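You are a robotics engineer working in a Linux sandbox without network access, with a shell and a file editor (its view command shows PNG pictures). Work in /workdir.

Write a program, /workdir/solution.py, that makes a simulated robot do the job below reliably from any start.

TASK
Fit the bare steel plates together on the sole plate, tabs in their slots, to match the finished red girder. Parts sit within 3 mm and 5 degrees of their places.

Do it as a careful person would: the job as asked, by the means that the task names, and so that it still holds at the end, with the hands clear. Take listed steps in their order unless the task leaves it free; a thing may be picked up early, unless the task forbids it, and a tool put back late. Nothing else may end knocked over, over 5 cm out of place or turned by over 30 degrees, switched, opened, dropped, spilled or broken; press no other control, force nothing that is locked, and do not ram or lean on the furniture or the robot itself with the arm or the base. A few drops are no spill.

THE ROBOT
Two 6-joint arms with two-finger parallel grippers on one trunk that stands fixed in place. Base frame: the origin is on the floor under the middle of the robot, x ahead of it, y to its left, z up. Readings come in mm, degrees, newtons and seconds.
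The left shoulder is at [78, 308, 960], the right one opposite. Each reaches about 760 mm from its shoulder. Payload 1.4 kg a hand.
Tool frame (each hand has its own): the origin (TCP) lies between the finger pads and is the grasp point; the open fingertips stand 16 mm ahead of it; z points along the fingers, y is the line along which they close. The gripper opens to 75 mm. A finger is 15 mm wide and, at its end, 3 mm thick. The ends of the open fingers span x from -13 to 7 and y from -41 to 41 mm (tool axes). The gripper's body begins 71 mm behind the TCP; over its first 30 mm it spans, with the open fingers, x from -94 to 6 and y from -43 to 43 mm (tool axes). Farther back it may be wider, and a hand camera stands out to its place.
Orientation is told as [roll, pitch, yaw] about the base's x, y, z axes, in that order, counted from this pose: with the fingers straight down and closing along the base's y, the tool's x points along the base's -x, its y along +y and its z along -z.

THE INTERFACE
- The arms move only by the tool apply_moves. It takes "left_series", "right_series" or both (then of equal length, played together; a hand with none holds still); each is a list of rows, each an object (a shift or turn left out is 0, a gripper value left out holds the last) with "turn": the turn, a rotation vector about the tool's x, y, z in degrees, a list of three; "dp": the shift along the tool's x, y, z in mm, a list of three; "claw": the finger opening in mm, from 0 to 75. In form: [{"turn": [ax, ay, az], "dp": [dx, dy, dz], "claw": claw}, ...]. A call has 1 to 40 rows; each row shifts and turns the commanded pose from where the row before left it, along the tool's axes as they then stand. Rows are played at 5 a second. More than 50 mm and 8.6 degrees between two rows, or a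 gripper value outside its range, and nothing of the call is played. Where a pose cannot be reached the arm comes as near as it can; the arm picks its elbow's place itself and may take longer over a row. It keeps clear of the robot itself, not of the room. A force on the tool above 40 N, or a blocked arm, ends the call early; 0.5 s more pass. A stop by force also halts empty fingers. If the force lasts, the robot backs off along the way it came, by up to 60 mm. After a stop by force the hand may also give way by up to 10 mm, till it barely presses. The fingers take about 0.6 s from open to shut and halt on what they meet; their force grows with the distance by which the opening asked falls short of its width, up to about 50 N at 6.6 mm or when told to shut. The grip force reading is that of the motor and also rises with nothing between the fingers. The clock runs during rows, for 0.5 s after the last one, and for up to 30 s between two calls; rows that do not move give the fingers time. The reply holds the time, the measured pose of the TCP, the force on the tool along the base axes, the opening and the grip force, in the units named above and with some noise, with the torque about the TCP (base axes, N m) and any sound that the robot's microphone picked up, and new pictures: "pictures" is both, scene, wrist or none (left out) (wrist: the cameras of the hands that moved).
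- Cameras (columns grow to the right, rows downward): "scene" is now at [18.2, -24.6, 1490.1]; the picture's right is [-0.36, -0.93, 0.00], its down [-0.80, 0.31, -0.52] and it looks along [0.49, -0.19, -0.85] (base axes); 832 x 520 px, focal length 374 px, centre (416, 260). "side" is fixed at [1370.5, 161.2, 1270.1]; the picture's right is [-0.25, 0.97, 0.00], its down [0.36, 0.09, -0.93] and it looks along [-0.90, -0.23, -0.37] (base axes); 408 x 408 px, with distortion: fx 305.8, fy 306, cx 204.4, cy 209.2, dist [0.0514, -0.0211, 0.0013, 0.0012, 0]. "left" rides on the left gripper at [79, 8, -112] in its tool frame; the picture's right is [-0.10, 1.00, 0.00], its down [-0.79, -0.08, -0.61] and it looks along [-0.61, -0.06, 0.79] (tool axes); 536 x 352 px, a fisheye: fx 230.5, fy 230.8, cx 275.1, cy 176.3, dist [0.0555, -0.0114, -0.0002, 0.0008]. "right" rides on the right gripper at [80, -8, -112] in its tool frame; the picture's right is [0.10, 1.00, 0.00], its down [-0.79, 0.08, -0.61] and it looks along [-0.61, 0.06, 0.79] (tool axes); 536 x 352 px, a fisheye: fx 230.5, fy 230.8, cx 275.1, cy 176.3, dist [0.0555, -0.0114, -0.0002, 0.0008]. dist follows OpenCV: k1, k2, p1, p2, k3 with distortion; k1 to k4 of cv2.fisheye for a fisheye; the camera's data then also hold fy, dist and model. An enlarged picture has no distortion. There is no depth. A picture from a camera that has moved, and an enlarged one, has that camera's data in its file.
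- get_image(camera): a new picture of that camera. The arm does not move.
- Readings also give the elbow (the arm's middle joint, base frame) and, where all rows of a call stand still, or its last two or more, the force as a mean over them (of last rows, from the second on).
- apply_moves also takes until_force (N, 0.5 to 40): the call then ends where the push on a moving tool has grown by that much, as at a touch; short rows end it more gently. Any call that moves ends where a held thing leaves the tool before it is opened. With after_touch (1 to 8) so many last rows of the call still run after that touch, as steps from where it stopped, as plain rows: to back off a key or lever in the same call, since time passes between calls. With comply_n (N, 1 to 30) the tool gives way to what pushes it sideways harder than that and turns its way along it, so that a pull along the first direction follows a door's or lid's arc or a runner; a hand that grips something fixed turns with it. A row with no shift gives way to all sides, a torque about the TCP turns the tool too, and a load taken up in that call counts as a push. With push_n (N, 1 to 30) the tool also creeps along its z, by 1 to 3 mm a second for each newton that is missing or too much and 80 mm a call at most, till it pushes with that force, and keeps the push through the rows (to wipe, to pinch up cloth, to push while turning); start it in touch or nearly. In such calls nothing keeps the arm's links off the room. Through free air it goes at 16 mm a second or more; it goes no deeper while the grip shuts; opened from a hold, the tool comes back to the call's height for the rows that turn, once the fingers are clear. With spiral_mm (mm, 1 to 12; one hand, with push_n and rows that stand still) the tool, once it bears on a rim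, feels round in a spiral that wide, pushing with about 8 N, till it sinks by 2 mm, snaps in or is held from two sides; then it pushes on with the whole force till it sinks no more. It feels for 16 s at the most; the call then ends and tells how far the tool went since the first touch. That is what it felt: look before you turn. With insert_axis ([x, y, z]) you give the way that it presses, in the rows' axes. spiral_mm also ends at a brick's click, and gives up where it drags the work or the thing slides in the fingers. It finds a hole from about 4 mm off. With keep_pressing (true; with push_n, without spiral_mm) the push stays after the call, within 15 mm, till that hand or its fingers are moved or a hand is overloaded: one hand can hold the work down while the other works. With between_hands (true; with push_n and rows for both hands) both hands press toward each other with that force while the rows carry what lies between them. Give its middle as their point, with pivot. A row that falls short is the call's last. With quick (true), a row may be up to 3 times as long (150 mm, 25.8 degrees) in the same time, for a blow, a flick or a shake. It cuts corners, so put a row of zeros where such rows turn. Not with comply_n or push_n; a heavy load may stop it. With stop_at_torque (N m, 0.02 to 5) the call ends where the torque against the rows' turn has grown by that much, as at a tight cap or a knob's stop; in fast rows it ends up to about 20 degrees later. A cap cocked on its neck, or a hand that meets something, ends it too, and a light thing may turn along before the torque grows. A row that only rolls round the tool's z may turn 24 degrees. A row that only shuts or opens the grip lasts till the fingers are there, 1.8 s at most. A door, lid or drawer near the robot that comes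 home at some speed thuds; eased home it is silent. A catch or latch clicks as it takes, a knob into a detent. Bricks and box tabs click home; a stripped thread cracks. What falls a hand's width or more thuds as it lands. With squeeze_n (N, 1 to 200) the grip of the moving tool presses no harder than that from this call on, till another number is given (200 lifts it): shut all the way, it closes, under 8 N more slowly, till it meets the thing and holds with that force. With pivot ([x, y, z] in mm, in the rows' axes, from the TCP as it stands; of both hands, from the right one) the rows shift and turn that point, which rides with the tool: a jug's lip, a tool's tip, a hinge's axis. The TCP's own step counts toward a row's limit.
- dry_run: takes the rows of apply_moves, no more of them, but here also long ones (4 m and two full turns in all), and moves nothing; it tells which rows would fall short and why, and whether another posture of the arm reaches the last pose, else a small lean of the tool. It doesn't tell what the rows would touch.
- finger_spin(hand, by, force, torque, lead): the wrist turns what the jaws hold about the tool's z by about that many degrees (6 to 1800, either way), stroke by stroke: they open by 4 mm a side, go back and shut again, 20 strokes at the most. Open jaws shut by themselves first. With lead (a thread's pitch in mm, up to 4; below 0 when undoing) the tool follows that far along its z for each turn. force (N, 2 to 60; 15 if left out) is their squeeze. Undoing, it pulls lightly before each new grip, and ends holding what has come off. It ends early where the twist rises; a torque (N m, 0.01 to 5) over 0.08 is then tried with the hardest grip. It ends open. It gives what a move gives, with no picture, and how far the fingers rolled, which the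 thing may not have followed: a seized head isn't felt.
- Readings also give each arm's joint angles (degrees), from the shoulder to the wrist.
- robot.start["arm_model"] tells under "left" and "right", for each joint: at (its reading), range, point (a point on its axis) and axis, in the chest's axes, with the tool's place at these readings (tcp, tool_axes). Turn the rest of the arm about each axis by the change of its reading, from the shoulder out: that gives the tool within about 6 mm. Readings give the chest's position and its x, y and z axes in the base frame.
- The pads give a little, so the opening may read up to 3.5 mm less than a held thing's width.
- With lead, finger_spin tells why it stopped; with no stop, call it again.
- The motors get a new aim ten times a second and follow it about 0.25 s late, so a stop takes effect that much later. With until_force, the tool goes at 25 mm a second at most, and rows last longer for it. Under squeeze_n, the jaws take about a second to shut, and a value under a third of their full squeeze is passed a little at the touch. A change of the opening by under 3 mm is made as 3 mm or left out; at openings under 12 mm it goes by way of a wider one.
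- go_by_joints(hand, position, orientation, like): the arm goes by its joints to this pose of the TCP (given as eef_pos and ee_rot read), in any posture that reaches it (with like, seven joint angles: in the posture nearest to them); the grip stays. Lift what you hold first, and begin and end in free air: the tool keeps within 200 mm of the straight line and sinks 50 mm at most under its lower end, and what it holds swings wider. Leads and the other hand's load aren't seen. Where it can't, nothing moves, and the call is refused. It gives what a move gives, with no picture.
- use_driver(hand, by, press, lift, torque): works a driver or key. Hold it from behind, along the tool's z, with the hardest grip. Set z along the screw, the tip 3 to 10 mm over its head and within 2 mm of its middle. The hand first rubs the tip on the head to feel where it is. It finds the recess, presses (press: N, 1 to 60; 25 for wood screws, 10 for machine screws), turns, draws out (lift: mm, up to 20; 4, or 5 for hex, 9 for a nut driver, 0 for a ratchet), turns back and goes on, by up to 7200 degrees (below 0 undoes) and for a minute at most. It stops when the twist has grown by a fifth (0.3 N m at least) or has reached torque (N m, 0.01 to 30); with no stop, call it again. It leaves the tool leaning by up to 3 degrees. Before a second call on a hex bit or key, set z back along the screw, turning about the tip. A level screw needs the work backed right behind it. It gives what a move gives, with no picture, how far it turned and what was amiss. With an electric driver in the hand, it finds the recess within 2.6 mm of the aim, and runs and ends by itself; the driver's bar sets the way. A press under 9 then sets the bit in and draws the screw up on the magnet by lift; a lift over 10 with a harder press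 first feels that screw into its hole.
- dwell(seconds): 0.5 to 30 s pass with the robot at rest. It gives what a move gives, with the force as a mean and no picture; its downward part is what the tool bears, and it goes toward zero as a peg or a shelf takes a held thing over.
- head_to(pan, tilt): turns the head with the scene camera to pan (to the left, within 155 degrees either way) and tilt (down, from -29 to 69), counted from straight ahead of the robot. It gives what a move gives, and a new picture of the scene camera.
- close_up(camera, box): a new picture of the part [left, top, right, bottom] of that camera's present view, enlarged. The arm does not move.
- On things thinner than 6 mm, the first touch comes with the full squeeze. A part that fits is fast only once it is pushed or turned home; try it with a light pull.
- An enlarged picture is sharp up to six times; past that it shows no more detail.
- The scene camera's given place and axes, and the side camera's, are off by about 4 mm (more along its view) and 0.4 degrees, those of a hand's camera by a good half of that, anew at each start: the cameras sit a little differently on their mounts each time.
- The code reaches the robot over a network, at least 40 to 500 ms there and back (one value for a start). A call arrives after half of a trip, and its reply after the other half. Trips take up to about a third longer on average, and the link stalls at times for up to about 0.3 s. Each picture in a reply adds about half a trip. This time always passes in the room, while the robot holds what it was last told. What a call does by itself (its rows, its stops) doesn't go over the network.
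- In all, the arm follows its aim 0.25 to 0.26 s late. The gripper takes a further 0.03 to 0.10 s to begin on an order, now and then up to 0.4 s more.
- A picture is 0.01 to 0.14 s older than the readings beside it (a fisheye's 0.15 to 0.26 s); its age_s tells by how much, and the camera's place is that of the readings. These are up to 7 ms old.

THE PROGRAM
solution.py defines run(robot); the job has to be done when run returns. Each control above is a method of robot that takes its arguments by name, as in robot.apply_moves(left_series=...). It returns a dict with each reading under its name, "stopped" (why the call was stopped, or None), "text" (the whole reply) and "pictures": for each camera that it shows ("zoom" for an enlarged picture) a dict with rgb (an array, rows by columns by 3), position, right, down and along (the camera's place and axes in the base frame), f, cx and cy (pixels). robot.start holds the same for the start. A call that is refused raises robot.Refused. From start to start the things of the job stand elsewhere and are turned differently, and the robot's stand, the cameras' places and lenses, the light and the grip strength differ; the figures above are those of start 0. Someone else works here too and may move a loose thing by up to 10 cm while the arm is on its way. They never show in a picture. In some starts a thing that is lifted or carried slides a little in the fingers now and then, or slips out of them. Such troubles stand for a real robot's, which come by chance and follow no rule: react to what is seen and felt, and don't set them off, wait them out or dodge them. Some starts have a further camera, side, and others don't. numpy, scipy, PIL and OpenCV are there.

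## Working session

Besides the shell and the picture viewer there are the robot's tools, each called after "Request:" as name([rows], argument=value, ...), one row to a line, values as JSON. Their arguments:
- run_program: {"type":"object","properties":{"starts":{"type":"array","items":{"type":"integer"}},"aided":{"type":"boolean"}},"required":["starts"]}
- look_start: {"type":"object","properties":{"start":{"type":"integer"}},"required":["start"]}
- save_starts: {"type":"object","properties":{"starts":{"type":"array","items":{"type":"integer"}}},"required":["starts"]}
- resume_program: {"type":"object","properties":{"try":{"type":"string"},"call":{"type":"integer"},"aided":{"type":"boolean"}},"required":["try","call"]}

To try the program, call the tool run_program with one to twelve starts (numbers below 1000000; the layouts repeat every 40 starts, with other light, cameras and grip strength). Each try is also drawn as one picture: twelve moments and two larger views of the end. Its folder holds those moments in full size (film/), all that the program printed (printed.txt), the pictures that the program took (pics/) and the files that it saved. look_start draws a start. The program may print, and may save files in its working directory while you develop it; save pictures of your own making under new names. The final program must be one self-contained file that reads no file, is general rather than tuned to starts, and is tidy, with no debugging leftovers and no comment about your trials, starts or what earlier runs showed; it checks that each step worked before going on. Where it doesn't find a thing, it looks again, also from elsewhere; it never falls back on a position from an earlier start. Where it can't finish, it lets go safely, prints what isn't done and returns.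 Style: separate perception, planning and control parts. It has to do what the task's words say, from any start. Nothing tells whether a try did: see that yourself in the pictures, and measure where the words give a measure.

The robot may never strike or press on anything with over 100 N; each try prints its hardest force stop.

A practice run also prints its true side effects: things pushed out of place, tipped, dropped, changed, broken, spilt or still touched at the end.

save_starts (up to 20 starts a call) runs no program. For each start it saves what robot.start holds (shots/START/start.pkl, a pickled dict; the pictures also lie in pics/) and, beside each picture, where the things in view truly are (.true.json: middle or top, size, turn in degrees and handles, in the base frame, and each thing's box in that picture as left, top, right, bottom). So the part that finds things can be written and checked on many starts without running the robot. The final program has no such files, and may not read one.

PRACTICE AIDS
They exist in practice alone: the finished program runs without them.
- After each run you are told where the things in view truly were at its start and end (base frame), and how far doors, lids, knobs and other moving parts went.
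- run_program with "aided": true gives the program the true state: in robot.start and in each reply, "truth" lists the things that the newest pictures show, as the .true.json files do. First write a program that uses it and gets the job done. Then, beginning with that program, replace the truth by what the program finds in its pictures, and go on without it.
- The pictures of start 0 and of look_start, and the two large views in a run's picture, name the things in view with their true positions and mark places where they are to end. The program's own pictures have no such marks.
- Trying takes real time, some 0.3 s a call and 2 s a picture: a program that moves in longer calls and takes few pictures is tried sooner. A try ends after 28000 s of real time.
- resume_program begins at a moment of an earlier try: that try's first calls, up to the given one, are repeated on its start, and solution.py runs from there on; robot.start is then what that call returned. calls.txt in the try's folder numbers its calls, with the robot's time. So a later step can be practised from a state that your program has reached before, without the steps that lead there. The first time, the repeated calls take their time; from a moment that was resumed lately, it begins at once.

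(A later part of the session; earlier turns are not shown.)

```bash
cd /workdir; cat src/30_survey.py src/35_hand_eye.py src/40_kin.py
```

```text
# ---------------------------------------------------------------------------
# Perception: the head camera's survey of the bench
# ---------------------------------------------------------------------------

USUAL_BENCH_HEIGHT = 740.0
HEAD_POSES = [(0, 56), (-18, 52), (18, 52), (0, 66), (0, 44)]
SLIDING = (10, 10, 0.001, 0.001, 0.001, 3)


class Trouble(Exception):
    """A step did not work out."""


class Overview:
    """A picture of the whole bench, with a mask of the things on it that are not yet accounted for."""

    def __init__(self, view, height):
        self.view, self.height = view, height
        red, green, blue = np.log(cv2.GaussianBlur(view.image, (0, 0), 0.7) + 5).transpose(2, 0, 1)
        tint = green - red - np.percentile((green - red) * (green > blue), 92)
        labels = ndimage.label(ndimage.binary_opening((tint > -0.09) & (green > blue - 0.05), iterations=2))[0]
        top = np.argwhere(labels == np.argmax(np.bincount(labels.ravel(), minlength=2)[1:]) + 1)
        self.inside = cv2.erode(view.hull_mask(top[:, ::-1]), np.ones((7, 7))) > 0
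        self.bench = self.inside & (tint > -0.09)
        self.red = tint < -0.6
        self.things = ndimage.binary_fill_holes(self.inside & ~self.bench)
        self.edges = edge_maps(view.image, 1)

    def cells(self, points):
        cells = np.clip(np.round(self.view.project(points)), 0, self.view.size - 1).astype(int)
        return cells[..., 1], cells[..., 0]

    def spots(self, mask, height=0.0):
        """The points of a grid on the bench over which, at this height, the picture shows the mask."""
        grid = lattice((550, 900, 0), 5) + (650, 0, self.height)
        return grid[mask[self.cells(grid + UP * height)]]

    def outline(self):
        return level_hull(self.spots(self.inside))

    def account_for(self, body):
        for prism in body.shape.prisms:
            corners = list(itertools.product(*zip(prism.low - 2, prism.high + 2)))
            self.things &= self.view.hull_mask(self.view.project(apply(body.world @ prism.frame, corners))) == 0

    def stray_steel(self, steel_bodies):
        """The few spots on the bench where most steel shows that belongs to none of these bodies."""
        mask = ndimage.binary_opening(self.inside & steel_mask(self.view.image, self.bench), np.ones((2, 2)))
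        for body in steel_bodies:
            mask &= self.view.hull_mask(self.view.project(body.corners(4))) == 0
        labels = ndimage.label(mask)[0]
        patches = [self.spots(labels == label + 1, 10) for label in np.argsort(-np.bincount(labels.ravel())[1:])[:4]]
        return [patch.mean(0) for patch in patches if len(patch) > 12]

    def find(self, shape, rest, mask):
        """The likeliest pose of a shape that stands on the bench like rest, anywhere in the mask."""
        upper = np.flatnonzero((shape.normals @ rest[2, :3] > 0.7).any(1))
        corners = level_hull(apply(rest, shape.points[upper]))
        upper = upper[::len(upper) // 250 + 1]
        points, tangents = apply(rest, shape.points[upper]), shape.tangents[upper] @ rest[:3, :3].T
        rim = evenly_along(np.vstack([corners, corners[:1]]), 41)
        rim, outward = (rim[1:] + rim[:-1]) / 2, unit(np.cross(np.diff(rim, axis=0), UP))
        spots = self.spots(mask, rim[:, 2].mean())
        best, best_score = None, 0.0
        for yaw in range(0, 180, 3):
            turn = level_pose(0, 0, 0, yaw)
            inner = apply(turn, rim - 6 * outward)
            here = spots[mask[self.cells(spots[:, None] + inner[::5])].mean(1) > 0.8, None]
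            if len(here):
                edge = here + apply(turn, points)
                along = self.view.project(edge + apply(turn, tangents)) - self.view.project(edge)
                scores = (self.edges[(direction_bins(along[..., ::-1] * (-1, 1)), *self.cells(edge))].mean(1)
                          + 0.5 * self.bench[self.cells(here + apply(turn, rim + 10 * outward))].mean(1)
                          - (~mask[self.cells(here + inner)]).mean(1) - 0.5 * (~mask[self.cells(edge)]).mean(1))
                if scores.max() > best_score:
                    best, best_score = pose(here[scores.argmax(), 0]) @ turn @ rest, scores.max()
        return best


class Surveyor:
    """Finds the things on the bench with the head camera."""

    def __init__(self, robot):
        self.robot = robot
        self.camera, self.sole_view = Node(), None

    def overview(self, head_pose, height):
        picture = self.robot.head_to(pan=head_pose[0], tilt=head_pose[1])["pictures"]["scene"]
        self.camera = Node(local=self.camera.local, parent=Node(local=camera_pose(picture)))
        return Overview(View(picture, self.camera), height)

    def enlarged(self, box):
        return View(self.robot.close_up(camera="scene", box=box)["pictures"]["zoom"], self.camera)

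    def close_view(self, overview, body, headroom):
        """An enlarged picture of the body and of the room over it."""
        box = overview.view.box_around(body.corners(22, headroom))
        if box is None:
            raise Trouble(f"the {body.shape.name} is not in sight")
        return self.enlarged(box)

    def survey(self):
        """Finds everything, looking again from other head poses if need be."""
        for head_pose in HEAD_POSES:
            try:
                return self.scene_in(self.overview(head_pose, USUAL_BENCH_HEIGHT))
            except Trouble as trouble:
                print(f"Looking again: {trouble}.")
        raise Trouble("the things for the job were not all found")

    def scene_in(self, overview):
        bench = Node(local=pose(UP * overview.height))
        found, views = {}, {}
        for shape in (SAMPLE, SOLE, PLATE_RACK, CLEAT_RACK, FLANGE, WEB_RACK):
            rest = pose(UP * (BEARER.high[2] if shape is FLANGE else 0))
            place = overview.find(shape, rest, overview.red if shape is SAMPLE else overview.things)
            if place is None:
                raise Trouble(f"the {shape.name} is not in sight")
            found[shape] = body = Node(shape, inverse(bench.local) @ place, bench)
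            overview.account_for(body)
            views[shape] = view = self.close_view(overview, body, 50)
            search([view], [body], [body], body, poses(lattice((8, 8, 0, 0, 0, 4), 1)))
            Fit([view], [body], [body], {body: SLIDING}, (5, 3, 2))
        bodies = list(found.values())
        doubts = {body: SLIDING for body in bodies}
        doubts |= {bench: (1e-3, 1e-3, 10, 1e-4, 1e-4, 1e-4), self.camera: (4, 4, 6, 0.4, 0.4, 0.4)}
        Fit(views.values(), bodies, bodies, doubts, (4, 3, 2))

        plates = [plate for shape in STOCK for plate in self.stock_of(found[shape], views[shape])]
        fit = Fit(views.values(), bodies + plates, bodies + plates, {}, (2,))
        DBG(*['%.2f'%fit.support([b]) for b in bodies+plates])
        for body in bodies + plates:
            if fit.support([body]) < GOOD_SUPPORT:
                raise Trouble(f"the {body.shape.name} is not clearly seen")

        flange, view = found[FLANGE], views[FLANGE]
        bearer = Node(BEARER, raised(flange.local, -BEARER.high[2]), bench)
        view.mask_out(flange.corners(1.5))
        for _ in range(2):
            search([view], [bearer], [bearer], bearer, poses(lattice((24, 24, 0, 0, 0, 10), 1)))
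        Fit([view], [bearer], [bearer, *bodies], {bearer: SLIDING}, (4, 3, 2))
        for body in (*bodies, bearer):
            body.hang_on(None)
        flange.hang_on(bearer)
        overview.height = bench.local[2, 3]
        fixtures = [found[shape] for shape in (*STOCK, SAMPLE)] + [bearer]
        return Scene(overview.outline(), found[SOLE], fixtures, plates + [flange])

    @staticmethod
    def stock_of(rack, view):
        """Tells which plate stands in each of the rack's slots, and which way round."""
        def trial(shape, place):
            plate = Node(shape, place, rack)
            search([view], [plate], [rack, plate], plate, poses(lattice((10, 1, 0, 0, 0, 0), 1)))
            fit = Fit([view], [plate], [rack, plate], {plate: (3, 1, 0.01, 2, 0.01, 1)}, (3, 2))
            return fit.support(), plate

        slots, shapes = STOCK[rack.shape]
        trials = [{shape: max((trial(shape, slot @ level_pose(0, 0, 0, yaw)) for yaw in (0, 180)[:1 + (shape is GUSSET)]),
                              key=lambda result: result[0]) for shape in set(shapes)} for slot in slots]
        DBG(*['/'.join('%.2f'%t[s][0] for s in sorted(t,key=lambda s:s.name)) for t in trials])
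        rows, columns = linear_sum_assignment([[-results[shape][0] for shape in shapes] for results in trials])
        return [trials[row][shapes[column]][1] for row, column in zip(rows, columns)]

    def update(self, scene, plates, side_views):
        """Finds the sole plate and these plates anew, and gives those that are not found.

        side_views gives the other cameras' views of some points.
        """
        missing = [scene.sole, *plates]
        for head_pose in HEAD_POSES[:3]:
            overview = self.overview(head_pose, scene.bench_height)
            Fit([overview.view], scene.fixtures, scene.bodies(), {self.camera: (0.5, 0.5, 0.5, 0.2, 0.2, 0.2)}, (3, 2))
            if scene.sole in missing and self.find_sole(overview, scene):
                missing.remove(scene.sole)
            views = {}
            for plate in [plate for plate in plates if plate in missing]:
                support = plate.parent or plate
                if support not in views:
                    views[support] = self.close_view(overview, support, 120 if support is scene.sole else 50)
                if self.confirm(views[support], plate, scene):
                    missing.remove(plate)
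            for plate in [plate for plate in plates if plate in missing]:
                if self.find_plate(overview, plate, scene.without(missing), side_views):
                    missing.remove(plate)
            if not missing:
                break
        return missing

    @staticmethod
    def fit_near(view, body, scene, doubt):
        group = scene.landmarks(body)
        search([view], group, scene.bodies(), body, poses(lattice((10, 10, 0, 0, 0, 6), 1)))
        return Fit([view], group, scene.bodies(), {body: doubt}, (5, 3, 2)).support()

    def confirm(self, view, plate, scene):
        """Fits a plate near where it is thought to be, and leaves it as it was if it is not there."""
        before = plate.local
        support = self.fit_near(view, plate, scene, (3, 3, 0.5, 2, 1, 3))
        DBG('   confirm',plate.shape.name,offset(before,plate.local),'%.2f'%support)
        if support < (SURE_SUPPORT if travel(before, plate.local) < 3 else CLEAR_SUPPORT):
            plate.local = before
        return plate.local is not before

    def find_sole(self, overview, scene):
        """Looks for the sole plate near where it was, and all over the bench unless it is clearly there."""
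        def fitted(place):
            sole.local = min(equivalents(SOLE, place), key=lambda variant: travel(before, variant))
            view = self.close_view(overview, sole, 120)
            return self.fit_near(view, sole, scene, SLIDING), sole.local, view

        sole, before = scene.sole, scene.sole.local
        trials = [(0.48, before, self.sole_view), fitted(before)]
        if trials[-1][0] < CLEAR_SUPPORT:
            for body in scene.bodies(*scene.landmarks(sole)):
                overview.account_for(body)
            place = overview.find(SOLE, np.eye(4), overview.things)
            trials += [fitted(guess) for guess in (sole.local, place) if guess is not None]
        _, sole.local, self.sole_view = max(trials, key=lambda trial: trial[0])
        DBG('   confirm sole',offset(before,sole.local),*['%.2f'%t[0] for t in trials[1:]])
        return sole.local is not before

    def find_plate(self, overview, plate, scene, side_views):
        """Looks for a plate around where it was lost, and then wherever steel is not accounted for."""
        spots = [scene.lost_at.get(plate, plate.world)[:3, 3], plate.world[:3, 3],
                 *overview.stray_steel(scene.bodies(*scene.fixtures)), scene.sole.world[:3, 3]]
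        best, searched = (SURE_SUPPORT, None), []
        for x, y, _ in spots:
            region = lattice((150, 150, 50), (150, 150, 50)) + (x, y, scene.bench_height + 50)
            box = overview.view.box_around(region)
            if box and best[0] < CLEAR_SUPPORT and all(np.hypot(x - a, y - b) > 70 for a, b in searched):
                searched.append((x, y))
                views = [self.enlarged(box), *side_views(region)]
                best = max(best, hunt(views, plate.shape, scene, region), key=lambda result: result[0])
        if best[1] is not None:
            scene.put(plate, best[1])
        return best[1] is not None


# ---------------------------------------------------------------------------
# Perception: the hand cameras
# ---------------------------------------------------------------------------

FINGER_BOX = [185, 70, 365, 250]
LOAD_BOX = [195, 20, 355, 180]


def calibrate_mount(view, opening):
    """Shifts a hand camera on its mount until the fingertips are where it sees them."""
    fingers = [Node(fingertips(opening), parent=view.camera.parent)]
    given = view.camera.local
    search([view], fingers, [], view.camera, poses(lattice((6, 7, 7, 0, 0, 0), 1)), spread=3)
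    fit = Fit([view], fingers, [], {view.camera: (3, 3, 3, 0.05, 0.05, 0.2)}, (8, 5, 3, 2), {view.camera: given})
    return fit.support()


def mask_fingers(view, opening):
    tool, half = view.camera.parent.world, opening / 2
    for side in (1, -1):
        for corners in ([(7, -1, 16), (7, 4.5, 16), (-26, -1, 0), (7, 9.5, -12)],
                        [(-26, -1, 0), (7, 9.5, -12), (-94, -2, -50), (7, 30, -46), (7, 30, -70), (7, -2, -70)]):
            view.mask_out(apply(tool, (np.array(corners) + (0, half, 0)) * (1, side, 1)))
    view.mask_out(apply(tool, [(6, y, z) for y in (-50, 50) for z in (-62, -140)]))


def mask_other_hand(view, tool, opening):
    spheres = hand_spheres(opening)
    for part in (spheres[spheres[:, 0] < 10], spheres[spheres[:, 0] > 10]):
        box = part[:, None, :3] + (part[:, None, 3:] + 1) * np.vstack([np.eye(3), -np.eye(3)])
        view.mask_out(apply(tool, box.reshape(-1, 3)))


def locate_hand(view, bodies, doubt, support=None):
    """Moves the hand's frame, and a loose support a little, to where the hand's camera sees the bodies.

    doubt holds the standard deviations of the hand's twist. Gives whether the picture
    bears the result out; if not, the frames are left as they were.
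    """
    hand, mount = view.camera.parent, view.camera.local
    still = [body for body in bodies if not body.rides_on(hand)]
    near = [body for body in still if support is None or body.rides_on(support)]
    doubts = {hand: doubt} | ({support: (0.5, 0.5, 0.05, 1e-3, 1e-3, 0.15)} if support else {})
    expected = {node: node.local for node in doubts}
    swing = 1 + max(doubt[3:])
    turns = still, (0, 0, 0, swing, swing, swing), (1, 1, 1, 0.7, 0.7, 1.4), 2
    shifts = near, (12, 12, 12, 0, 0, 0), (1.2, 1.2, 2, 1, 1, 1), 1
    far_shifts = still, (12, 12, 12, 0, 0, 0), 2, 3
    both = still, (8, 8, 8, swing, swing, swing), (8, 8, 8, 1.5, 1.5, 3), 4
    stages = [[], [shifts], [turns], [shifts], [far_shifts], [shifts], [both, turns], [shifts]]
    fewest = 1 if max(doubt[:3]) < 3.5 else 6
    best_rating, best = GOOD_SUPPORT, expected
    for stage, searches in enumerate(stages):
        if stage >= fewest and best_rating > SURE_SUPPORT:
            break
        refining = searches == [shifts]
        restore(expected | ({hand: hand.local} if refining else {}))
        for guides, spans, steps, spread in searches:
            search([view], guides, bodies, hand, mount @ poses(lattice(spans, steps)) @ inverse(mount), spread)
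        fit = Fit([view], still, bodies, doubts, (4, 3, 2) if refining else (6, 4, 3, 2), expected)
        DBG(view.n,'  look',wrapped(desc(hand.local)-desc(expected[hand])),offset(expected[support],support.local)[[0,1,2,5]] if support else '','%.2f %.2f'%(fit.support(),fit.support(near)),int(fit.count()),int(fit.count(near)))
        ratings = [fit.support(), fit.support(near if fit.count(near) > 60 else None)]
        if min(ratings) > GOOD_SUPPORT and np.mean(ratings) > best_rating:
            best_rating, best = np.mean(ratings), {node: node.local for node in doubts}
    restore(best)
    return best is not expected


def locate_load(views, plate, bodies, margin):
    """Finds how a plate sits in the fingers, and gives the views' mean support.

    That it has slid far is believed only if it raises that support by the margin.
    """
    def fitted():
        fit = Fit(views, [plate], bodies, {plate: (2, 1, 2, 1, 2, 1)}, (5, 3, 2))
        return [fit.support(view=view) for view in views], plate.local

    def slides(span, step):
        pads = inverse(plate.local) @ pose((0, 0, 8))
        return pads @ poses(lattice((span, 0, span, 0, span, 0), step)) @ inverse(pads)

    views = [view for view in views if Fit([view], [plate], bodies, {}, (2,)).count() > 25]
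    if not views:
        return 0.0
    before = plate.local
    trials = [fitted()]
    for guides in [views] + [[view] for view in views[::-1]]:
        if min(max(trials, key=lambda trial: np.mean(trial[0]))[0]) < 0.5:
            plate.local = before
            search(guides, [plate], bodies, plate, slides(21, 1.5), spread=3)
            search(guides, [plate], bodies, plate, slides(3, 0.5))
            trials.append(fitted())
    supports, plate.local = max(trials, key=lambda trial: np.mean(trial[0]) + margin * (trial is trials[0]))
    DBG('   inhand',offset(before,plate.local),[np.round(t[0],2).tolist() for t in trials])
    return np.mean(supports)


# ---------------------------------------------------------------------------
# Planning: kinematics
# ---------------------------------------------------------------------------

MOVING_JOINTS = [0, 1, 3, 4, 5, 6]


class Kinematics:
    """One arm: a base turn, three parallel joints, a wrist swing and a roll."""

    def __init__(self, start, side):
        model = start["arm_model"][side]
        chest = np.eye(4)
        chest[:3, :3], chest[:3, 3] = np.array(start["chest axes"]).T, start["chest position"]
        self.at = np.array(model["at"], float)[MOVING_JOINTS]
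        self.limits = np.array(model["range"], float)[MOVING_JOINTS]
        self.points = apply(chest, np.array(model["point"])[MOVING_JOINTS])
        self.axes = unit(np.array(model["axis"])[MOVING_JOINTS] @ chest[:3, :3].T)
        turn = Rotation.from_matrix(np.array(model["tool_axes"]).T).as_rotvec(degrees=True)
        self.tool = chest @ pose(model["tcp"], turn)
        wrist = self.points[5] + self.axes[5] * ((self.points[4] - self.points[5]) @ self.axes[5])
        self.wrist = apply(inverse(self.tool), wrist)
        self.base = np.r_[self.points[0, :2], self.points[1, 2]]
        self.shoulder = np.linalg.norm(self.points[1] - self.base)
        self.upper, self.fore, self.link = np.linalg.norm(np.diff([*self.points[1:4], wrist], axis=0), axis=1)
        swing_axis = np.cross(wrist - self.points[3], self.axes[1])
        self.signs = np.sign([self.axes[0, 2], 1, 1, 1, self.axes[4] @ swing_axis, self.axes[5] @ self.tool[:3, 2]])
        self.zero = self.at - self.signs * self.angles(self.tool)[0]
        self.limits[2, 0] = self.zero[2] + 8
        self.limits[3] += (5, -5)

    def angles(self, tools):
        """Geometric joint angles with the elbow up, and the reach that is left in millimetres."""
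        ahead = tools[..., :3, 2]
        wrist = tools[..., :3, 3] + tools[..., :3, :3] @ self.wrist - self.base
        radial = unit(wrist * (1, 1, 0))
        normal = np.cross(UP, radial)
        swing = (ahead * normal).sum(-1)
        link = unit(ahead - swing[..., None] * normal)
        target = wrist - self.link * link
        out, up = (target * radial).sum(-1) - self.shoulder, target[..., 2]
        span = np.hypot(out, up)
        bend = np.arccos(np.clip((span ** 2 - self.upper ** 2 - self.fore ** 2) / (2 * self.upper * self.fore), -1, 1))
        lean = np.arctan2(out, up) - np.arctan2(self.fore * np.sin(bend), self.upper + self.fore * np.cos(bend))
        pitch = np.pi - np.arctan2((link * radial).sum(-1), -link[..., 2]) - lean - bend
        back = np.cross(normal, link)
        roll = np.arctan2(-(back * tools[..., :3, 1]).sum(-1), (back * tools[..., :3, 0]).sum(-1))
        angles = [np.arctan2(radial[..., 1], radial[..., 0]), lean, bend, pitch, np.arcsin(np.clip(swing, -1, 1)), roll]
        return np.degrees(np.stack(angles, -1)), self.upper + self.fore - span

    def joints(self, tools):
        return self.zero + self.signs * self.angles(tools)[0]

    def slack(self, tools, offsets=0.0):
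        """Roughly how many millimetres the tool could still move before the arm is straight or at a limit."""
        angles, spare = self.angles(tools)
        joints = self.zero + self.signs * angles - offsets
        room = np.minimum(joints - self.limits[:, 0], self.limits[:, 1] - joints)
        return np.minimum((room * (3, 3, 1.5, 2.5, 2, 2)).min(-1), spare)

    def forward(self, joints):
        """The tool's pose, and its twist in tool axes for a degree of each joint."""
        moved, lines = np.eye(4), []
        for point, axis, angle in zip(self.points, self.axes, joints - self.at):
            lines.append((apply(moved, point), moved[:3, :3] @ axis))
            moved = moved @ pose(point, axis * angle) @ pose(-point)
        tool = moved @ self.tool
        columns = [np.r_[np.radians(np.cross(axis, tool[:3, 3] - point)) @ tool[:3, :3], axis @ tool[:3, :3]]
                   for point, axis in lines]
        return tool, np.array(columns).T


class Calibration:
    """A Kalman filter for where the tool truly is at given joint readings.

    Its state is a lasting offset for each joint, a shift of the arm's base, a twist
    of the tool, and a passing offset for each joint that fades as the arm moves on.
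    """

    SPREAD = np.r_[(1.5, 1.5, 1.5, 2.5, 2.5, 2.5), (8, 8, 6), (1.5, 1.5, 1.5, 0.4, 0.4, 0.4),
                   (0.2, 0.15, 0.15, 0.3, 0.3, 0.3)]
    NOISE = np.diag([0.2, 0.2, 0.2, 0.05, 0.05, 0.05]) ** 2

    def __init__(self, kinematics):
        self.kinematics = kinematics
        self.state, self.covariance = np.zeros(len(self.SPREAD)), np.diag(self.SPREAD ** 2)
        self.last_joints = np.zeros(6)

    @property
    def offsets(self):
        return self.state[:6] + self.state[15:]

    def ideal(self, tools):
        return pose(-self.state[6:9]) @ tools @ inverse(pose(self.state[9:12], self.state[12:15]))

    def joints(self, tools):
        return self.kinematics.joints(self.ideal(tools)) - self.offsets

    def slack(self, tools):
        return self.kinematics.slack(self.ideal(tools), self.offsets)

    def tool(self, joints):
        ideal = self.kinematics.forward(joints + self.offsets)[0]
        return pose(self.state[6:9]) @ ideal @ pose(self.state[9:12], self.state[12:15])

    def design(self, joints):
        tool, jacobian = self.kinematics.forward(joints + self.offsets)
        return np.hstack([jacobian, np.vstack([tool[:3, :3].T, np.zeros((3, 3))]), np.eye(6), jacobian])

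    def predict(self, joints):
        """Moves on to these readings, and gives the tool's likely pose and the standard deviations of its twist."""
        kept = np.r_[np.ones(15), np.full(6, np.exp(-0.05 - np.linalg.norm(joints - self.last_joints) / 40))]
        self.state, self.last_joints = self.state * kept, joints
        self.covariance = self.covariance * np.outer(kept, kept) + np.diag(self.SPREAD ** 2 * (1 - kept ** 2))
        design = self.design(joints)
        return self.tool(joints), np.sqrt(np.diag(design @ self.covariance @ design.T))

    def learn(self, seen):
        design = self.design(self.last_joints)
        gain = self.covariance @ design.T @ np.linalg.inv(design @ self.covariance @ design.T + self.NOISE)
        for _ in range(2):
            self.state += gain @ offset(self.tool(self.last_joints), seen)
        self.covariance -= gain @ design @ self.covariance
```

```bash
cd /workdir; cat src/50_plan.py
```

```text
# ---------------------------------------------------------------------------
# Planning: clearance and routes
# ---------------------------------------------------------------------------

FINGER_HEIGHTS = [-71, -52, -44, -28, -10, 0, 16]
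FINGER_BACK = [-94, -94, -72, -42, -29, -22, -5]
FINGER_THICKNESS = [25, 25, 25, 15, 7.5, 6, 3]
PAD = np.array([(x, 0, z) for z in range(15, -4, -2) for x in range(5, -14, -2)
                if x >= np.interp(z, FINGER_HEIGHTS, FINGER_BACK)])


def hand_spheres(opening, load=None):
    """Spheres (x, y, z, radius) in the tool frame that outline the fingers, the body, the camera and a load."""
    spheres = []
    for z in (16, 12, 8, 4, 0, -5, -10, -16, -22, -28, -36, -44, -52, -62):
        back, thickness = np.interp(z, FINGER_HEIGHTS, FINGER_BACK), np.interp(z, FINGER_HEIGHTS, FINGER_THICKNESS)
        spheres += [(x, side * (opening / 2 + depth), z, 0 if z > -30 else 2) for side in (-1, 1)
                    for depth in (0, thickness) for x in np.linspace(back, 6, min(9, int(3 - back / 7)))]
    spheres += [(x, y, -86, 17) for x in np.linspace(-80, -8, 5) for y in np.linspace(-29, 29, 4)]
    spheres += [(-44, 0, z, 40) for z in (-125, -160, -195)]
    spheres += [(x, 0, -115, radius) for x, radius in ((15, 18), (45, 18), (84, 27))]
    if load:
        spheres += [(*point, 0) for point in apply(load.local, load.shape.outline)]
    return np.array(spheres, float)


class HandShape:
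    """A hand as an obstacle for the other one."""

    def __init__(self, opening):
        self.spheres = hand_spheres(opening)
        self.tree = cKDTree(self.spheres[:, :3])
        self.low, self.high = self.tree.mins, self.tree.maxes

    def distance(self, points):
        lengths, index = self.tree.query(points, 3)
        return (lengths - self.spheres[index, 3]).min(-1) - 2


@functools.cache
def hand_shape(opening):
    return HandShape(opening)


def gaps(points, bodies, reach=70.0):
    """Each point's distance from the nearest of the bodies, up to reach."""
    result = np.full(points.shape[:-1], reach)
    for body in bodies:
        local = apply(inverse(body.world), points)
        near = ((local > body.shape.low - reach) & (local < body.shape.high + reach)).all(-1)
        if near.any():
            result[near] = np.minimum(result[near], body.shape.distance(local[near]))
    return result


def clearance(tools, spheres, bodies, floor=-np.inf):
    """For each pose, the smallest gap between the spheres that ride on it and the bodies or the floor."""
    tools = np.asarray(tools)
    centres = spheres[:, :3] @ np.swapaxes(tools[..., :3, :3], -1, -2) + tools[..., None, :3, 3]
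    return (np.minimum(gaps(centres, bodies), centres[..., 2] - floor) - spheres[:, 3]).min(-1)


class FloorPlan:
    """How much room each point of the bench has from the bench's edge and from the footprints of some bodies."""

    CORNER = np.array([0, -1000])

    def __init__(self, outline, bodies):
        free = np.zeros((2000, 1300), np.uint8)
        footprints = [level_hull(apply(body.world, body.shape.points)) for body in bodies]
        for polygon in (outline, *footprints):
            cv2.fillConvexPoly(free, np.round(polygon[:, :2] - self.CORNER).astype(np.int32), int(polygon is outline))
        self.field = cv2.distanceTransform(free, cv2.DIST_L2, 5)

    def room(self, places, points):
        """For each pose, the least room that any of the points riding on it has."""
        flat = points @ np.swapaxes(places[..., :2, :3], -1, -2) + (places[..., None, :2, 3] - self.CORNER + 0.5)
        cells = np.clip(flat, 0, np.array(self.field.shape[::-1]) - 1).astype(int)
        return self.field[cells[..., 1], cells[..., 0]].min(-1)


def travel(start, end):
    """The length of a move, with a degree counted as four millimetres."""
    return float(np.linalg.norm(offset(start, end) * (1, 1, 1, 4, 4, 4)))


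def drawn_back(calibration, tool, height, distance):
    """The pose that is so much higher than the tool and so much nearer to the arm's base."""
    return pose(UP * height + distance * unit((calibration.kinematics.base - tool[:3, 3]) * (1, 1, 0))) @ tool


def above(calibration, tool, height, slack=8):
    """A pose at this height over the tool, as nearly plumb as the arm's reach allows with so much slack."""
    distances = np.arange(0, 90, 3)
    slacks = calibration.slack(np.array([drawn_back(calibration, tool, height, distance) for distance in distances]))
    merits = np.minimum(slacks, slack) + 5 * np.minimum(slacks, 0) - 0.15 * distances
    return drawn_back(calibration, tool, height, distances[merits.argmax()])


def plan_route(calibration, start, goal, spheres, bodies, floor):
    """Joint readings whose straight connections lead from start to goal with the most room."""
    def stations(tool):
        backs = [drawn_back(calibration, tool, height, distance) for height, distance
                 in ((0, 0), (30, 0), (70, 10), (25, 50), (60, 60), (110, 60), (110, 130), (160, 150))]
        return [calibration.joints(back) for back in backs if back is backs[0] or calibration.slack(back) > 5]

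    def cost(first, second):
        length = travel(calibration.tool(first), calibration.tool(second))
        tools = [calibration.tool(joints) for joints in np.linspace(first, second, int(length / 18) + 3)[1:-1]]
        room = clearance(tools, spheres, bodies, floor)
        return length * np.mean(1 + (np.maximum(30 - room, 0) / 8) ** 3 + 500 * (room < 2))

    exits, entries = stations(start), stations(goal)
    exits = [(cost(exits[0], joints), joints) for joints in exits]
    entries = [(cost(joints, entries[0]), joints) for joints in entries]
    best_cost, best = np.inf, None
    for (leaving, first), (arriving, second) in itertools.product(exits[::-1], entries[::-1]):
        if leaving + arriving + travel(calibration.tool(first), calibration.tool(second)) < best_cost:
            total = leaving + arriving + cost(first, second)
            if total < best_cost:
                best_cost, best = total, [first, second, entries[0][1]]
    return best


# ---------------------------------------------------------------------------
# Planning: grasps, and which arm carries which plate
# ---------------------------------------------------------------------------

HALF_TURN = level_pose(0, 0, 0, 180)
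IMPOSSIBLE = 1000.0
REGRASP_COST = 10.0
HAND_OVER_COST = 25.0
RACK_LIFT = 28.0
PLUMB_LIFT = {WEB: 18, STIFFENER: 70, FLANGE: 15, END_PLATE: 40, CLEAT: 15, GUSSET: 24}
FLAT_PINCHES = {  # the middle (x, z), the angle of the closing line from z, the width and the opening
    WEB: [(x, 41, 0, 64, 75) for x in (-9, 9)],
    STIFFENER: [(x, 31.7, 0, 63.4, 75) for x in (-20, -14, 14, 20)],
    END_PLATE: [(0, 49.85, angle, 59.5, 67.5) for angle in (-57.4, 57.4)],
    CLEAT: [(0, z, 90, 56, 75) for z in (18, 30)] + [(x, 28.7, 0, 57.4, 75) for x in (-16, 16)],
    GUSSET: [(x, 23, 0, 46, 64) for x in (11, 29)],
    FLANGE: []}


class Grasp:
    """A pose of the tool in a plate's frame, with the width that it grips and how far it opens for that.

    The hand leaves the plate along way, and its fingers are clear of it after depth.
    """

    def __init__(self, tool, width, opening, depth, cost=0.0, way=UP):
        self.tool, self.width, self.opening, self.depth, self.cost, self.way = tool, width, opening, depth, cost, way

    def hover(self, gap):
        return pose(self.way * (self.depth + gap)) @ self.tool


def fingertips_at(point, yaw, tilt):
    """The tool pose with the fingertips at the point, the camera facing yaw and the fingers tilted that way."""
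    return level_pose(*point, yaw) @ pose(turn=(0, -tilt, 0)) @ FINGERS_DOWN @ pose((0, 0, -16))


def pinch_cost(shape, tool, levers=(1, 1, 1)):
    """A cost for how little of the pads lies on a plate's faces, and how far from its middle along these axes."""
    touch, plate = apply(tool, PAD), shape.prisms[0]
    touch = touch[plate.outline_distance(apply(inverse(plate.frame), touch)) < 0]
    cover = len(touch) / len(PAD)
    if cover <= 0.35:
        return IMPOSSIBLE
    return 8 * (1 - cover) ** 2 + NEWTONS[shape] * np.linalg.norm((touch.mean(0) - shape.middle) * levers) / 100


def face_grasps(shape):
    """Pinches of an upright plate by its faces."""
    top, opening = shape.high[2], 18 if shape is GUSSET else 28
    for yaw, tilt, x in itertools.product((0, 180), range(0, 61, 10), range(-41, 42, 2)):
        for depth in {min(reach, top - RAIL_HEIGHT - 1 - tilt / 10) for reach in (24, 40)}:
            tool = fingertips_at((x, 0, top - depth), yaw, tilt)
            cost = pinch_cost(shape, tool, (1, 0, 0)) + ((tilt - 20) / 25) ** 2 + (40 - depth) / 16
            if cost < IMPOSSIBLE:
                yield Grasp(tool, GAUGE, opening, depth, cost)


def notch_grasps():
    """Pinches of the web by a tooth, with the fingers in two of its notches."""
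    for x, side, tilt in itertools.product((-30, 30), (-1, 1), (20, 30, 40)):
        yield Grasp(fingertips_at((x, 2 * side, 60), 90 * side, tilt), 53, 56, 18, 3 + ((tilt - 25) / 25) ** 2)


def edge_grasps():
    """Pinches of the flange across its width."""
    for x, yaw, tilt in itertools.product(range(-44, 45, 4), (0, 180), range(0, 51, 10)):
        yield Grasp(fingertips_at((x, 0, -6), yaw, tilt), 58, 75, 12, abs(x) / 20 + ((tilt - 10) / 25) ** 2)
    for yaw, tilt in itertools.product((0, 180), (0, 20, 38)):
        yield Grasp(fingertips_at((0, 0, tilt / 9), yaw, tilt), 58, 75, 6, 6)


def rim_grasps(shape):
    """Pinches of a plate by its faces, from all around its outline."""
    middle = pose(shape.middle, twist(shape.frames[0])[3:]) @ inverse(UPRIGHT)
    for angle, yaw, x in itertools.product(range(0, 360, 20), (0, 180), range(-36, 37, 8)):
        frame = middle @ pose(turn=(0, angle, 0))
        outline = apply(inverse(frame), shape.outline)
        tool = frame @ fingertips_at((x, 0, outline[np.abs(outline[:, 0] - x) < 28, 2].max() - 26), yaw, 25)
        if (cost := pinch_cost(shape, tool)) < IMPOSSIBLE:
            yield Grasp(tool, GAUGE, 22, 26, cost, frame[:3, 2])


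def flat_grasps(shape):
    """Pinches of a lying plate by two edges, or by two holes if it is too wide for that."""
    tilts = (32, 45) if shape is END_PLATE else (0, 15, 30, 45)
    for (x, z, angle, width, opening), face, yaw, tilt in itertools.product(FLAT_PINCHES[shape], (90, -90), (0, 180), tilts):
        frame = pose((x, 0, z), (0, angle, 0)) @ pose(turn=(face, 0, 0)) @ level_pose(0, 0, -GAUGE / 2, yaw)
        yield Grasp(frame @ fingertips_at((tilt / 8 - 1.5, 0, tilt / 10), 0, tilt), width, opening, GAUGE,
                    2 + abs(x) / 20 + (tilt / 30) ** 2, frame[:3, 2])


@functools.cache
def rescue_grasps(shape):
    """The grasps that pick up a fallen plate, but do not serve to fit it."""
    return [*rim_grasps(shape), *flat_grasps(shape)]


@functools.cache
def grasps_of(shape):
    if shape is FLANGE:
        return list(edge_grasps())
    return list(face_grasps(shape)) + (list(notch_grasps()) if shape is WEB else [])


def equivalents(shape, place):
    """The poses in which a plate of this shape fills the place."""
    return [place] if shape is GUSSET else [place, place @ HALF_TURN]


def nearest_equivalent(plate, place):
    return min(equivalents(plate.shape, place), key=lambda variant: travel(variant, plate.local))


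def is_seated(plate, place):
    """Whether a plate's foot is down in the slots of a place, however it leans."""
    miss = np.abs(offset(nearest_equivalent(plate, place), plate.local))
    return max(miss[:2]) < 4 and miss[2] < 2.5 and max(miss[3:]) < 12


def is_true(plate, place):
    """Whether a plate's middle and turn are well within the tolerance of a place."""
    error = inverse(nearest_equivalent(plate, place)) @ plate.local
    shift = apply(error, plate.shape.middle) - plate.shape.middle
    return np.linalg.norm(shift) < 2.2 and np.linalg.norm(twist(error)[3:]) < 3.2


def reach_costs(calibration, tools, lift):
    slack = np.minimum(calibration.slack(tools), calibration.slack(raised(tools, lift)))
    return np.where(slack < 2, IMPOSSIBLE - 10 * slack, (np.maximum(24 - slack, 0) / 9) ** 2 + 2 * np.maximum(7 - slack, 0))


def crowding_costs(grasps, place, bodies, floor):
    """For each grasp of a plate at this place, a cost for how near the open hand comes to other things."""
    room = np.zeros(len(grasps))
    for width, opening in {(grasp.width, grasp.opening) for grasp in grasps}:
        index = [i for i, grasp in enumerate(grasps) if (grasp.width, grasp.opening) == (width, opening)]
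        shut = hand_spheres(width)
        spheres = np.vstack([hand_spheres(opening), shut[shut[:, 2] > 5]])
        room[index] = clearance([place @ grasps[i].tool for i in index], spheres, bodies, floor)
    return np.where(room < 2.4, IMPOSSIBLE, (np.maximum(8 - room, 0) / 3.5) ** 2)


def go_together(grasp, regrasp):
    """Whether a hand can come to a regrasp while the other one holds the plate by a grasp."""
    tools = [regrasp.tool, regrasp.hover(-regrasp.depth / 2), regrasp.hover(0)]
    hands = [Node(hand_shape(opening), grasp.tool) for opening in (grasp.width, grasp.opening)]
    return all(clearance(tool, hand_shape(regrasp.opening).spheres, hands) > 6 for tool in tools)


class Transfer:
    """One carry: an arm takes a plate by a grasp to a target.

    That is a frame on a support or on the bench, or in the air if the other hand takes over by a regrasp.
    """

    def __init__(self, plate, side, grasp, target, regrasp=None):
        self.plate, self.side, self.grasp, self.target, self.regrasp = plate, side, grasp, target, regrasp


class TransferPlanner:
    """Chooses plates, arms and grasps that work both where a plate is and where it has to go."""

    def __init__(self, scene, calibrations):
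        self.scene, self.calibrations = scene, calibrations

    def costs(self, plate, grasps, place, lift):
        """For each arm, the cost of each grasp of the plate when it stands at this world pose."""
        tools = place @ np.array([grasp.tool for grasp in grasps])
        crowding = crowding_costs(grasps, place, self.scene.bodies(plate), self.scene.bench_height)
        lifts = [max(lift, grasp.depth - 4) for grasp in grasps]
        return np.array([reach_costs(calibration, tools, lifts) + crowding for calibration in self.calibrations.values()])

    def pick_costs(self, plate, grasps):
        return self.costs(plate, grasps, raised(plate.world, 4), RACK_LIFT - 4) + [grasp.cost for grasp in grasps]

    def place_costs(self, plate, grasps, place):
        return np.array([self.costs(plate, grasps, self.scene.sole.world @ variant, PLUMB_LIFT[plate.shape])
                         for variant in equivalents(plate.shape, place)])

    def cheapest(self, plate, grasps, costs, support, places):
        """The carry for the least of the costs, which are indexed by place, arm and grasp."""
        place, arm, grasp = np.unravel_index(costs.argmin(), costs.shape)
        return Transfer(plate, list(self.calibrations)[arm], grasps[grasp], Node(None, places[place], support))

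    def next_transfer(self, plates, places):
        """The carry that best serves the first of the places, when these like plates have to fill them all."""
        plates = [plate for plate in plates if plate.parent is None] or plates
        grasps = grasps_of(plates[0].shape)
        picks = [self.pick_costs(plate, grasps) for plate in plates]
        drops = [self.place_costs(plates[0], grasps, place) for place in places[:len(plates)]]
        table = [[min((pick + drop).min(), pick.min() + drop.min() + REGRASP_COST) for pick in picks] for drop in drops]
        table[0] = np.multiply(table[0], 1.05)
        chosen = linear_sum_assignment(table)[1][0]
        plate, rescue = plates[chosen], None
        if picks[chosen].min() > HAND_OVER_COST and plate.parent is None:
            others = rescue_grasps(plate.shape)
            rescue = self.hand_over(plate, others, self.pick_costs(plate, others), places[0])
        return rescue or self.carry(plate, grasps, picks[chosen], drops[0], places[0])

    def onward_transfer(self, plate, side, grasp, place):
        """The best carry for a plate that is in the hand already."""
        grasps = [Grasp(inverse(plate.local), grasp.width, grasp.opening, grasp.depth)]
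        pick = np.array([[0 if arm == side else IMPOSSIBLE] for arm in self.calibrations])
        rescue = self.hand_over(plate, grasps, pick, place) if grasp in rescue_grasps(plate.shape) else None
        return rescue or self.carry(plate, grasps, pick, self.place_costs(plate, grasps, place), place)

    def adjustment(self, plate, place):
        """The best way to straighten a plate in its place, or None if no hand gets at it."""
        grasps = grasps_of(plate.shape)
        costs = self.costs(plate, grasps, raised(plate.world, 2), 10) + [grasp.cost for grasp in grasps]
        if costs.min() >= IMPOSSIBLE:
            return None
        return self.cheapest(plate, grasps, costs[None], self.scene.sole, [nearest_equivalent(plate, place)])

    def parking_spot(self, plate, side, grasp):
        """A pose on the bench where the hand that holds a plate can leave it."""
        spots = self.free_spots(plate)
        tools = spots @ inverse(plate.local)
        costs = reach_costs(self.calibrations[side], tools, RACK_LIFT)
        best = np.argsort(costs + np.linalg.norm(spots[:, :3, 3] - plate.world[:3, 3], axis=1) / 100)[:100]
        return spots[best[clearance(tools[best], hand_spheres(grasp.opening), self.scene.bodies(plate)).argmax()]]

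    def carry(self, plate, grasps, pick, drop, place):
        """The carry to the place, or to the bench if another grasp serves the place much better."""
        direct = (pick + drop).min()
        if direct > pick.min() + REGRASP_COST:
            stopover = self.stopover(plate, grasps, pick, place, min(direct, IMPOSSIBLE))
            if stopover:
                return stopover
        if direct < IMPOSSIBLE:
            return self.cheapest(plate, grasps, pick + drop, self.scene.sole, equivalents(plate.shape, place))
        rescue = self.hand_over(plate, grasps, pick, place)
        if rescue is None:
            raise Trouble(f"no hand can bring the {plate.shape.name} to its place")
        return rescue

    def free_spots(self, plate):
        """Poses on the bench where the plate can stand on its edge with room around it."""
        twists = lattice((300, 600, 0, 0, 0, 180), (30, 30, 1, 1, 1, 30)) + (450, 0, self.scene.bench_height, 0, 0, 0)
        spots = poses(twists[twists[:, 5] < 180])
        foot = np.linspace(plate.shape.low, plate.shape.high, 5) * (1, 0, 0)
        return spots[FloorPlan(self.scene.outline, self.scene.bodies(plate)).room(spots, foot) > 21 + plate.shape.high[1]]

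    def stopover(self, plate, grasps, pick, place, to_beat):
        """A carry to a spot on the bench where the plate can be taken by a grasp that suits its place."""
        regrasps = grasps_of(plate.shape)
        drop = self.place_costs(plate, regrasps, place).min(0) + [grasp.cost for grasp in regrasps]
        if pick.min() + drop.min() + REGRASP_COST >= to_beat:
            return None
        spots = self.free_spots(plate)
        estimate = np.linalg.norm(spots[:, :3, 3] - self.scene.sole.world[:3, 3], axis=1) / 300
        for choice, costs in ((grasps, pick), (regrasps, drop)):
            by_arm = []
            for row, calibration in zip(costs, self.calibrations.values()):
                by_arm += [row[i] + reach_costs(calibration, spots @ choice[i].tool, RACK_LIFT) for i in np.argsort(row)[:60:2]]
            estimate += np.min(by_arm, axis=0)
        best = None
        for rank, spot in enumerate(spots[np.argsort(estimate)[:150:3]]):
            if best and rank > 8:
                break
            leaving = pick + self.costs(plate, grasps, spot, RACK_LIFT)
            total = leaving.min() + (drop + self.costs(plate, regrasps, spot, RACK_LIFT)).min() + REGRASP_COST
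            if total < to_beat:
                to_beat, best = total, self.cheapest(plate, grasps, leaving[None], None, [spot])
        return best

    def meeting_costs(self, side, tools):
        """Costs for poses in which a hand meets the other one: it has to come from above and from its own side."""
        calibration = self.calibrations[side]
        inward = -tools[:, 1, 2] * np.sign(calibration.kinematics.base[1])
        return (2 * reach_costs(calibration, tools, 30) + 4 * (1 + tools[:, 2, 2]) ** 2
                + 30 * np.maximum(0.35 - inward, 0) ** 2)

    def hand_over(self, plate, grasps, pick, place):
        """A carry to where the other hand can take the plate by a grasp that suits its place, or None."""
        scene, regrasps = self.scene, grasps_of(plate.shape)
        drop = self.place_costs(plate, regrasps, place).min(0)
        onward = np.minimum(drop, drop.min() + REGRASP_COST) + [grasp.cost for grasp in regrasps]
        turns = Rotation.from_euler("zxy", lattice((180, 75, 45), (20, 15, 15)) - (0, 0, 30), True).as_rotvec(True)
        spots = lattice((70, 90, 40), (70, 90, 40)) + (400, 0, scene.bench_height + 160)
        meetings = poses(np.array([np.r_[spot, turn] for spot in spots for turn in turns])) @ FINGERS_DOWN
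        best, best_cost = None, IMPOSSIBLE
        for (giver, taker), picks, onwards in zip(itertools.permutations(self.calibrations), pick, onward[::-1]):
            giving = self.meeting_costs(giver, meetings) + (meetings[:, 2, 3] - scene.bench_height) / 100
            tools, giving = meetings[giving < giving.min() + 5], giving[giving < giving.min() + 5]
            for rank, i in enumerate(np.argsort(picks)[:30]):
                if picks[i] + onwards.min() + giving.min() >= best_cost or (best and rank > 7):
                    break
                for j in itertools.islice((j for j in np.argsort(onwards) if go_together(grasps[i], regrasps[j])), 0, 36, 3):
                    places = tools @ inverse(grasps[i].tool)
                    costs = picks[i] + onwards[j] + giving + self.meeting_costs(taker, places @ regrasps[j].tool)
                    index = np.argsort(costs)[:40]
                    for grasp in (grasps[i], regrasps[j]):
                        spheres = hand_spheres(grasp.opening, Node(plate.shape, inverse(grasp.tool)))[::-2]
                        index = index[costs[index] < best_cost]
                        index = index[clearance(places[index] @ grasp.tool, spheres, scene.bodies(plate), scene.bench_height) > 27]
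                    if len(index):
                        best_cost = costs[index[0]]
                        best = Transfer(plate, giver, grasps[i], Node(local=places[index[0]]), regrasps[j])
        DBG('   hand-over cost',best_cost,pick.min(1))
        return best
```

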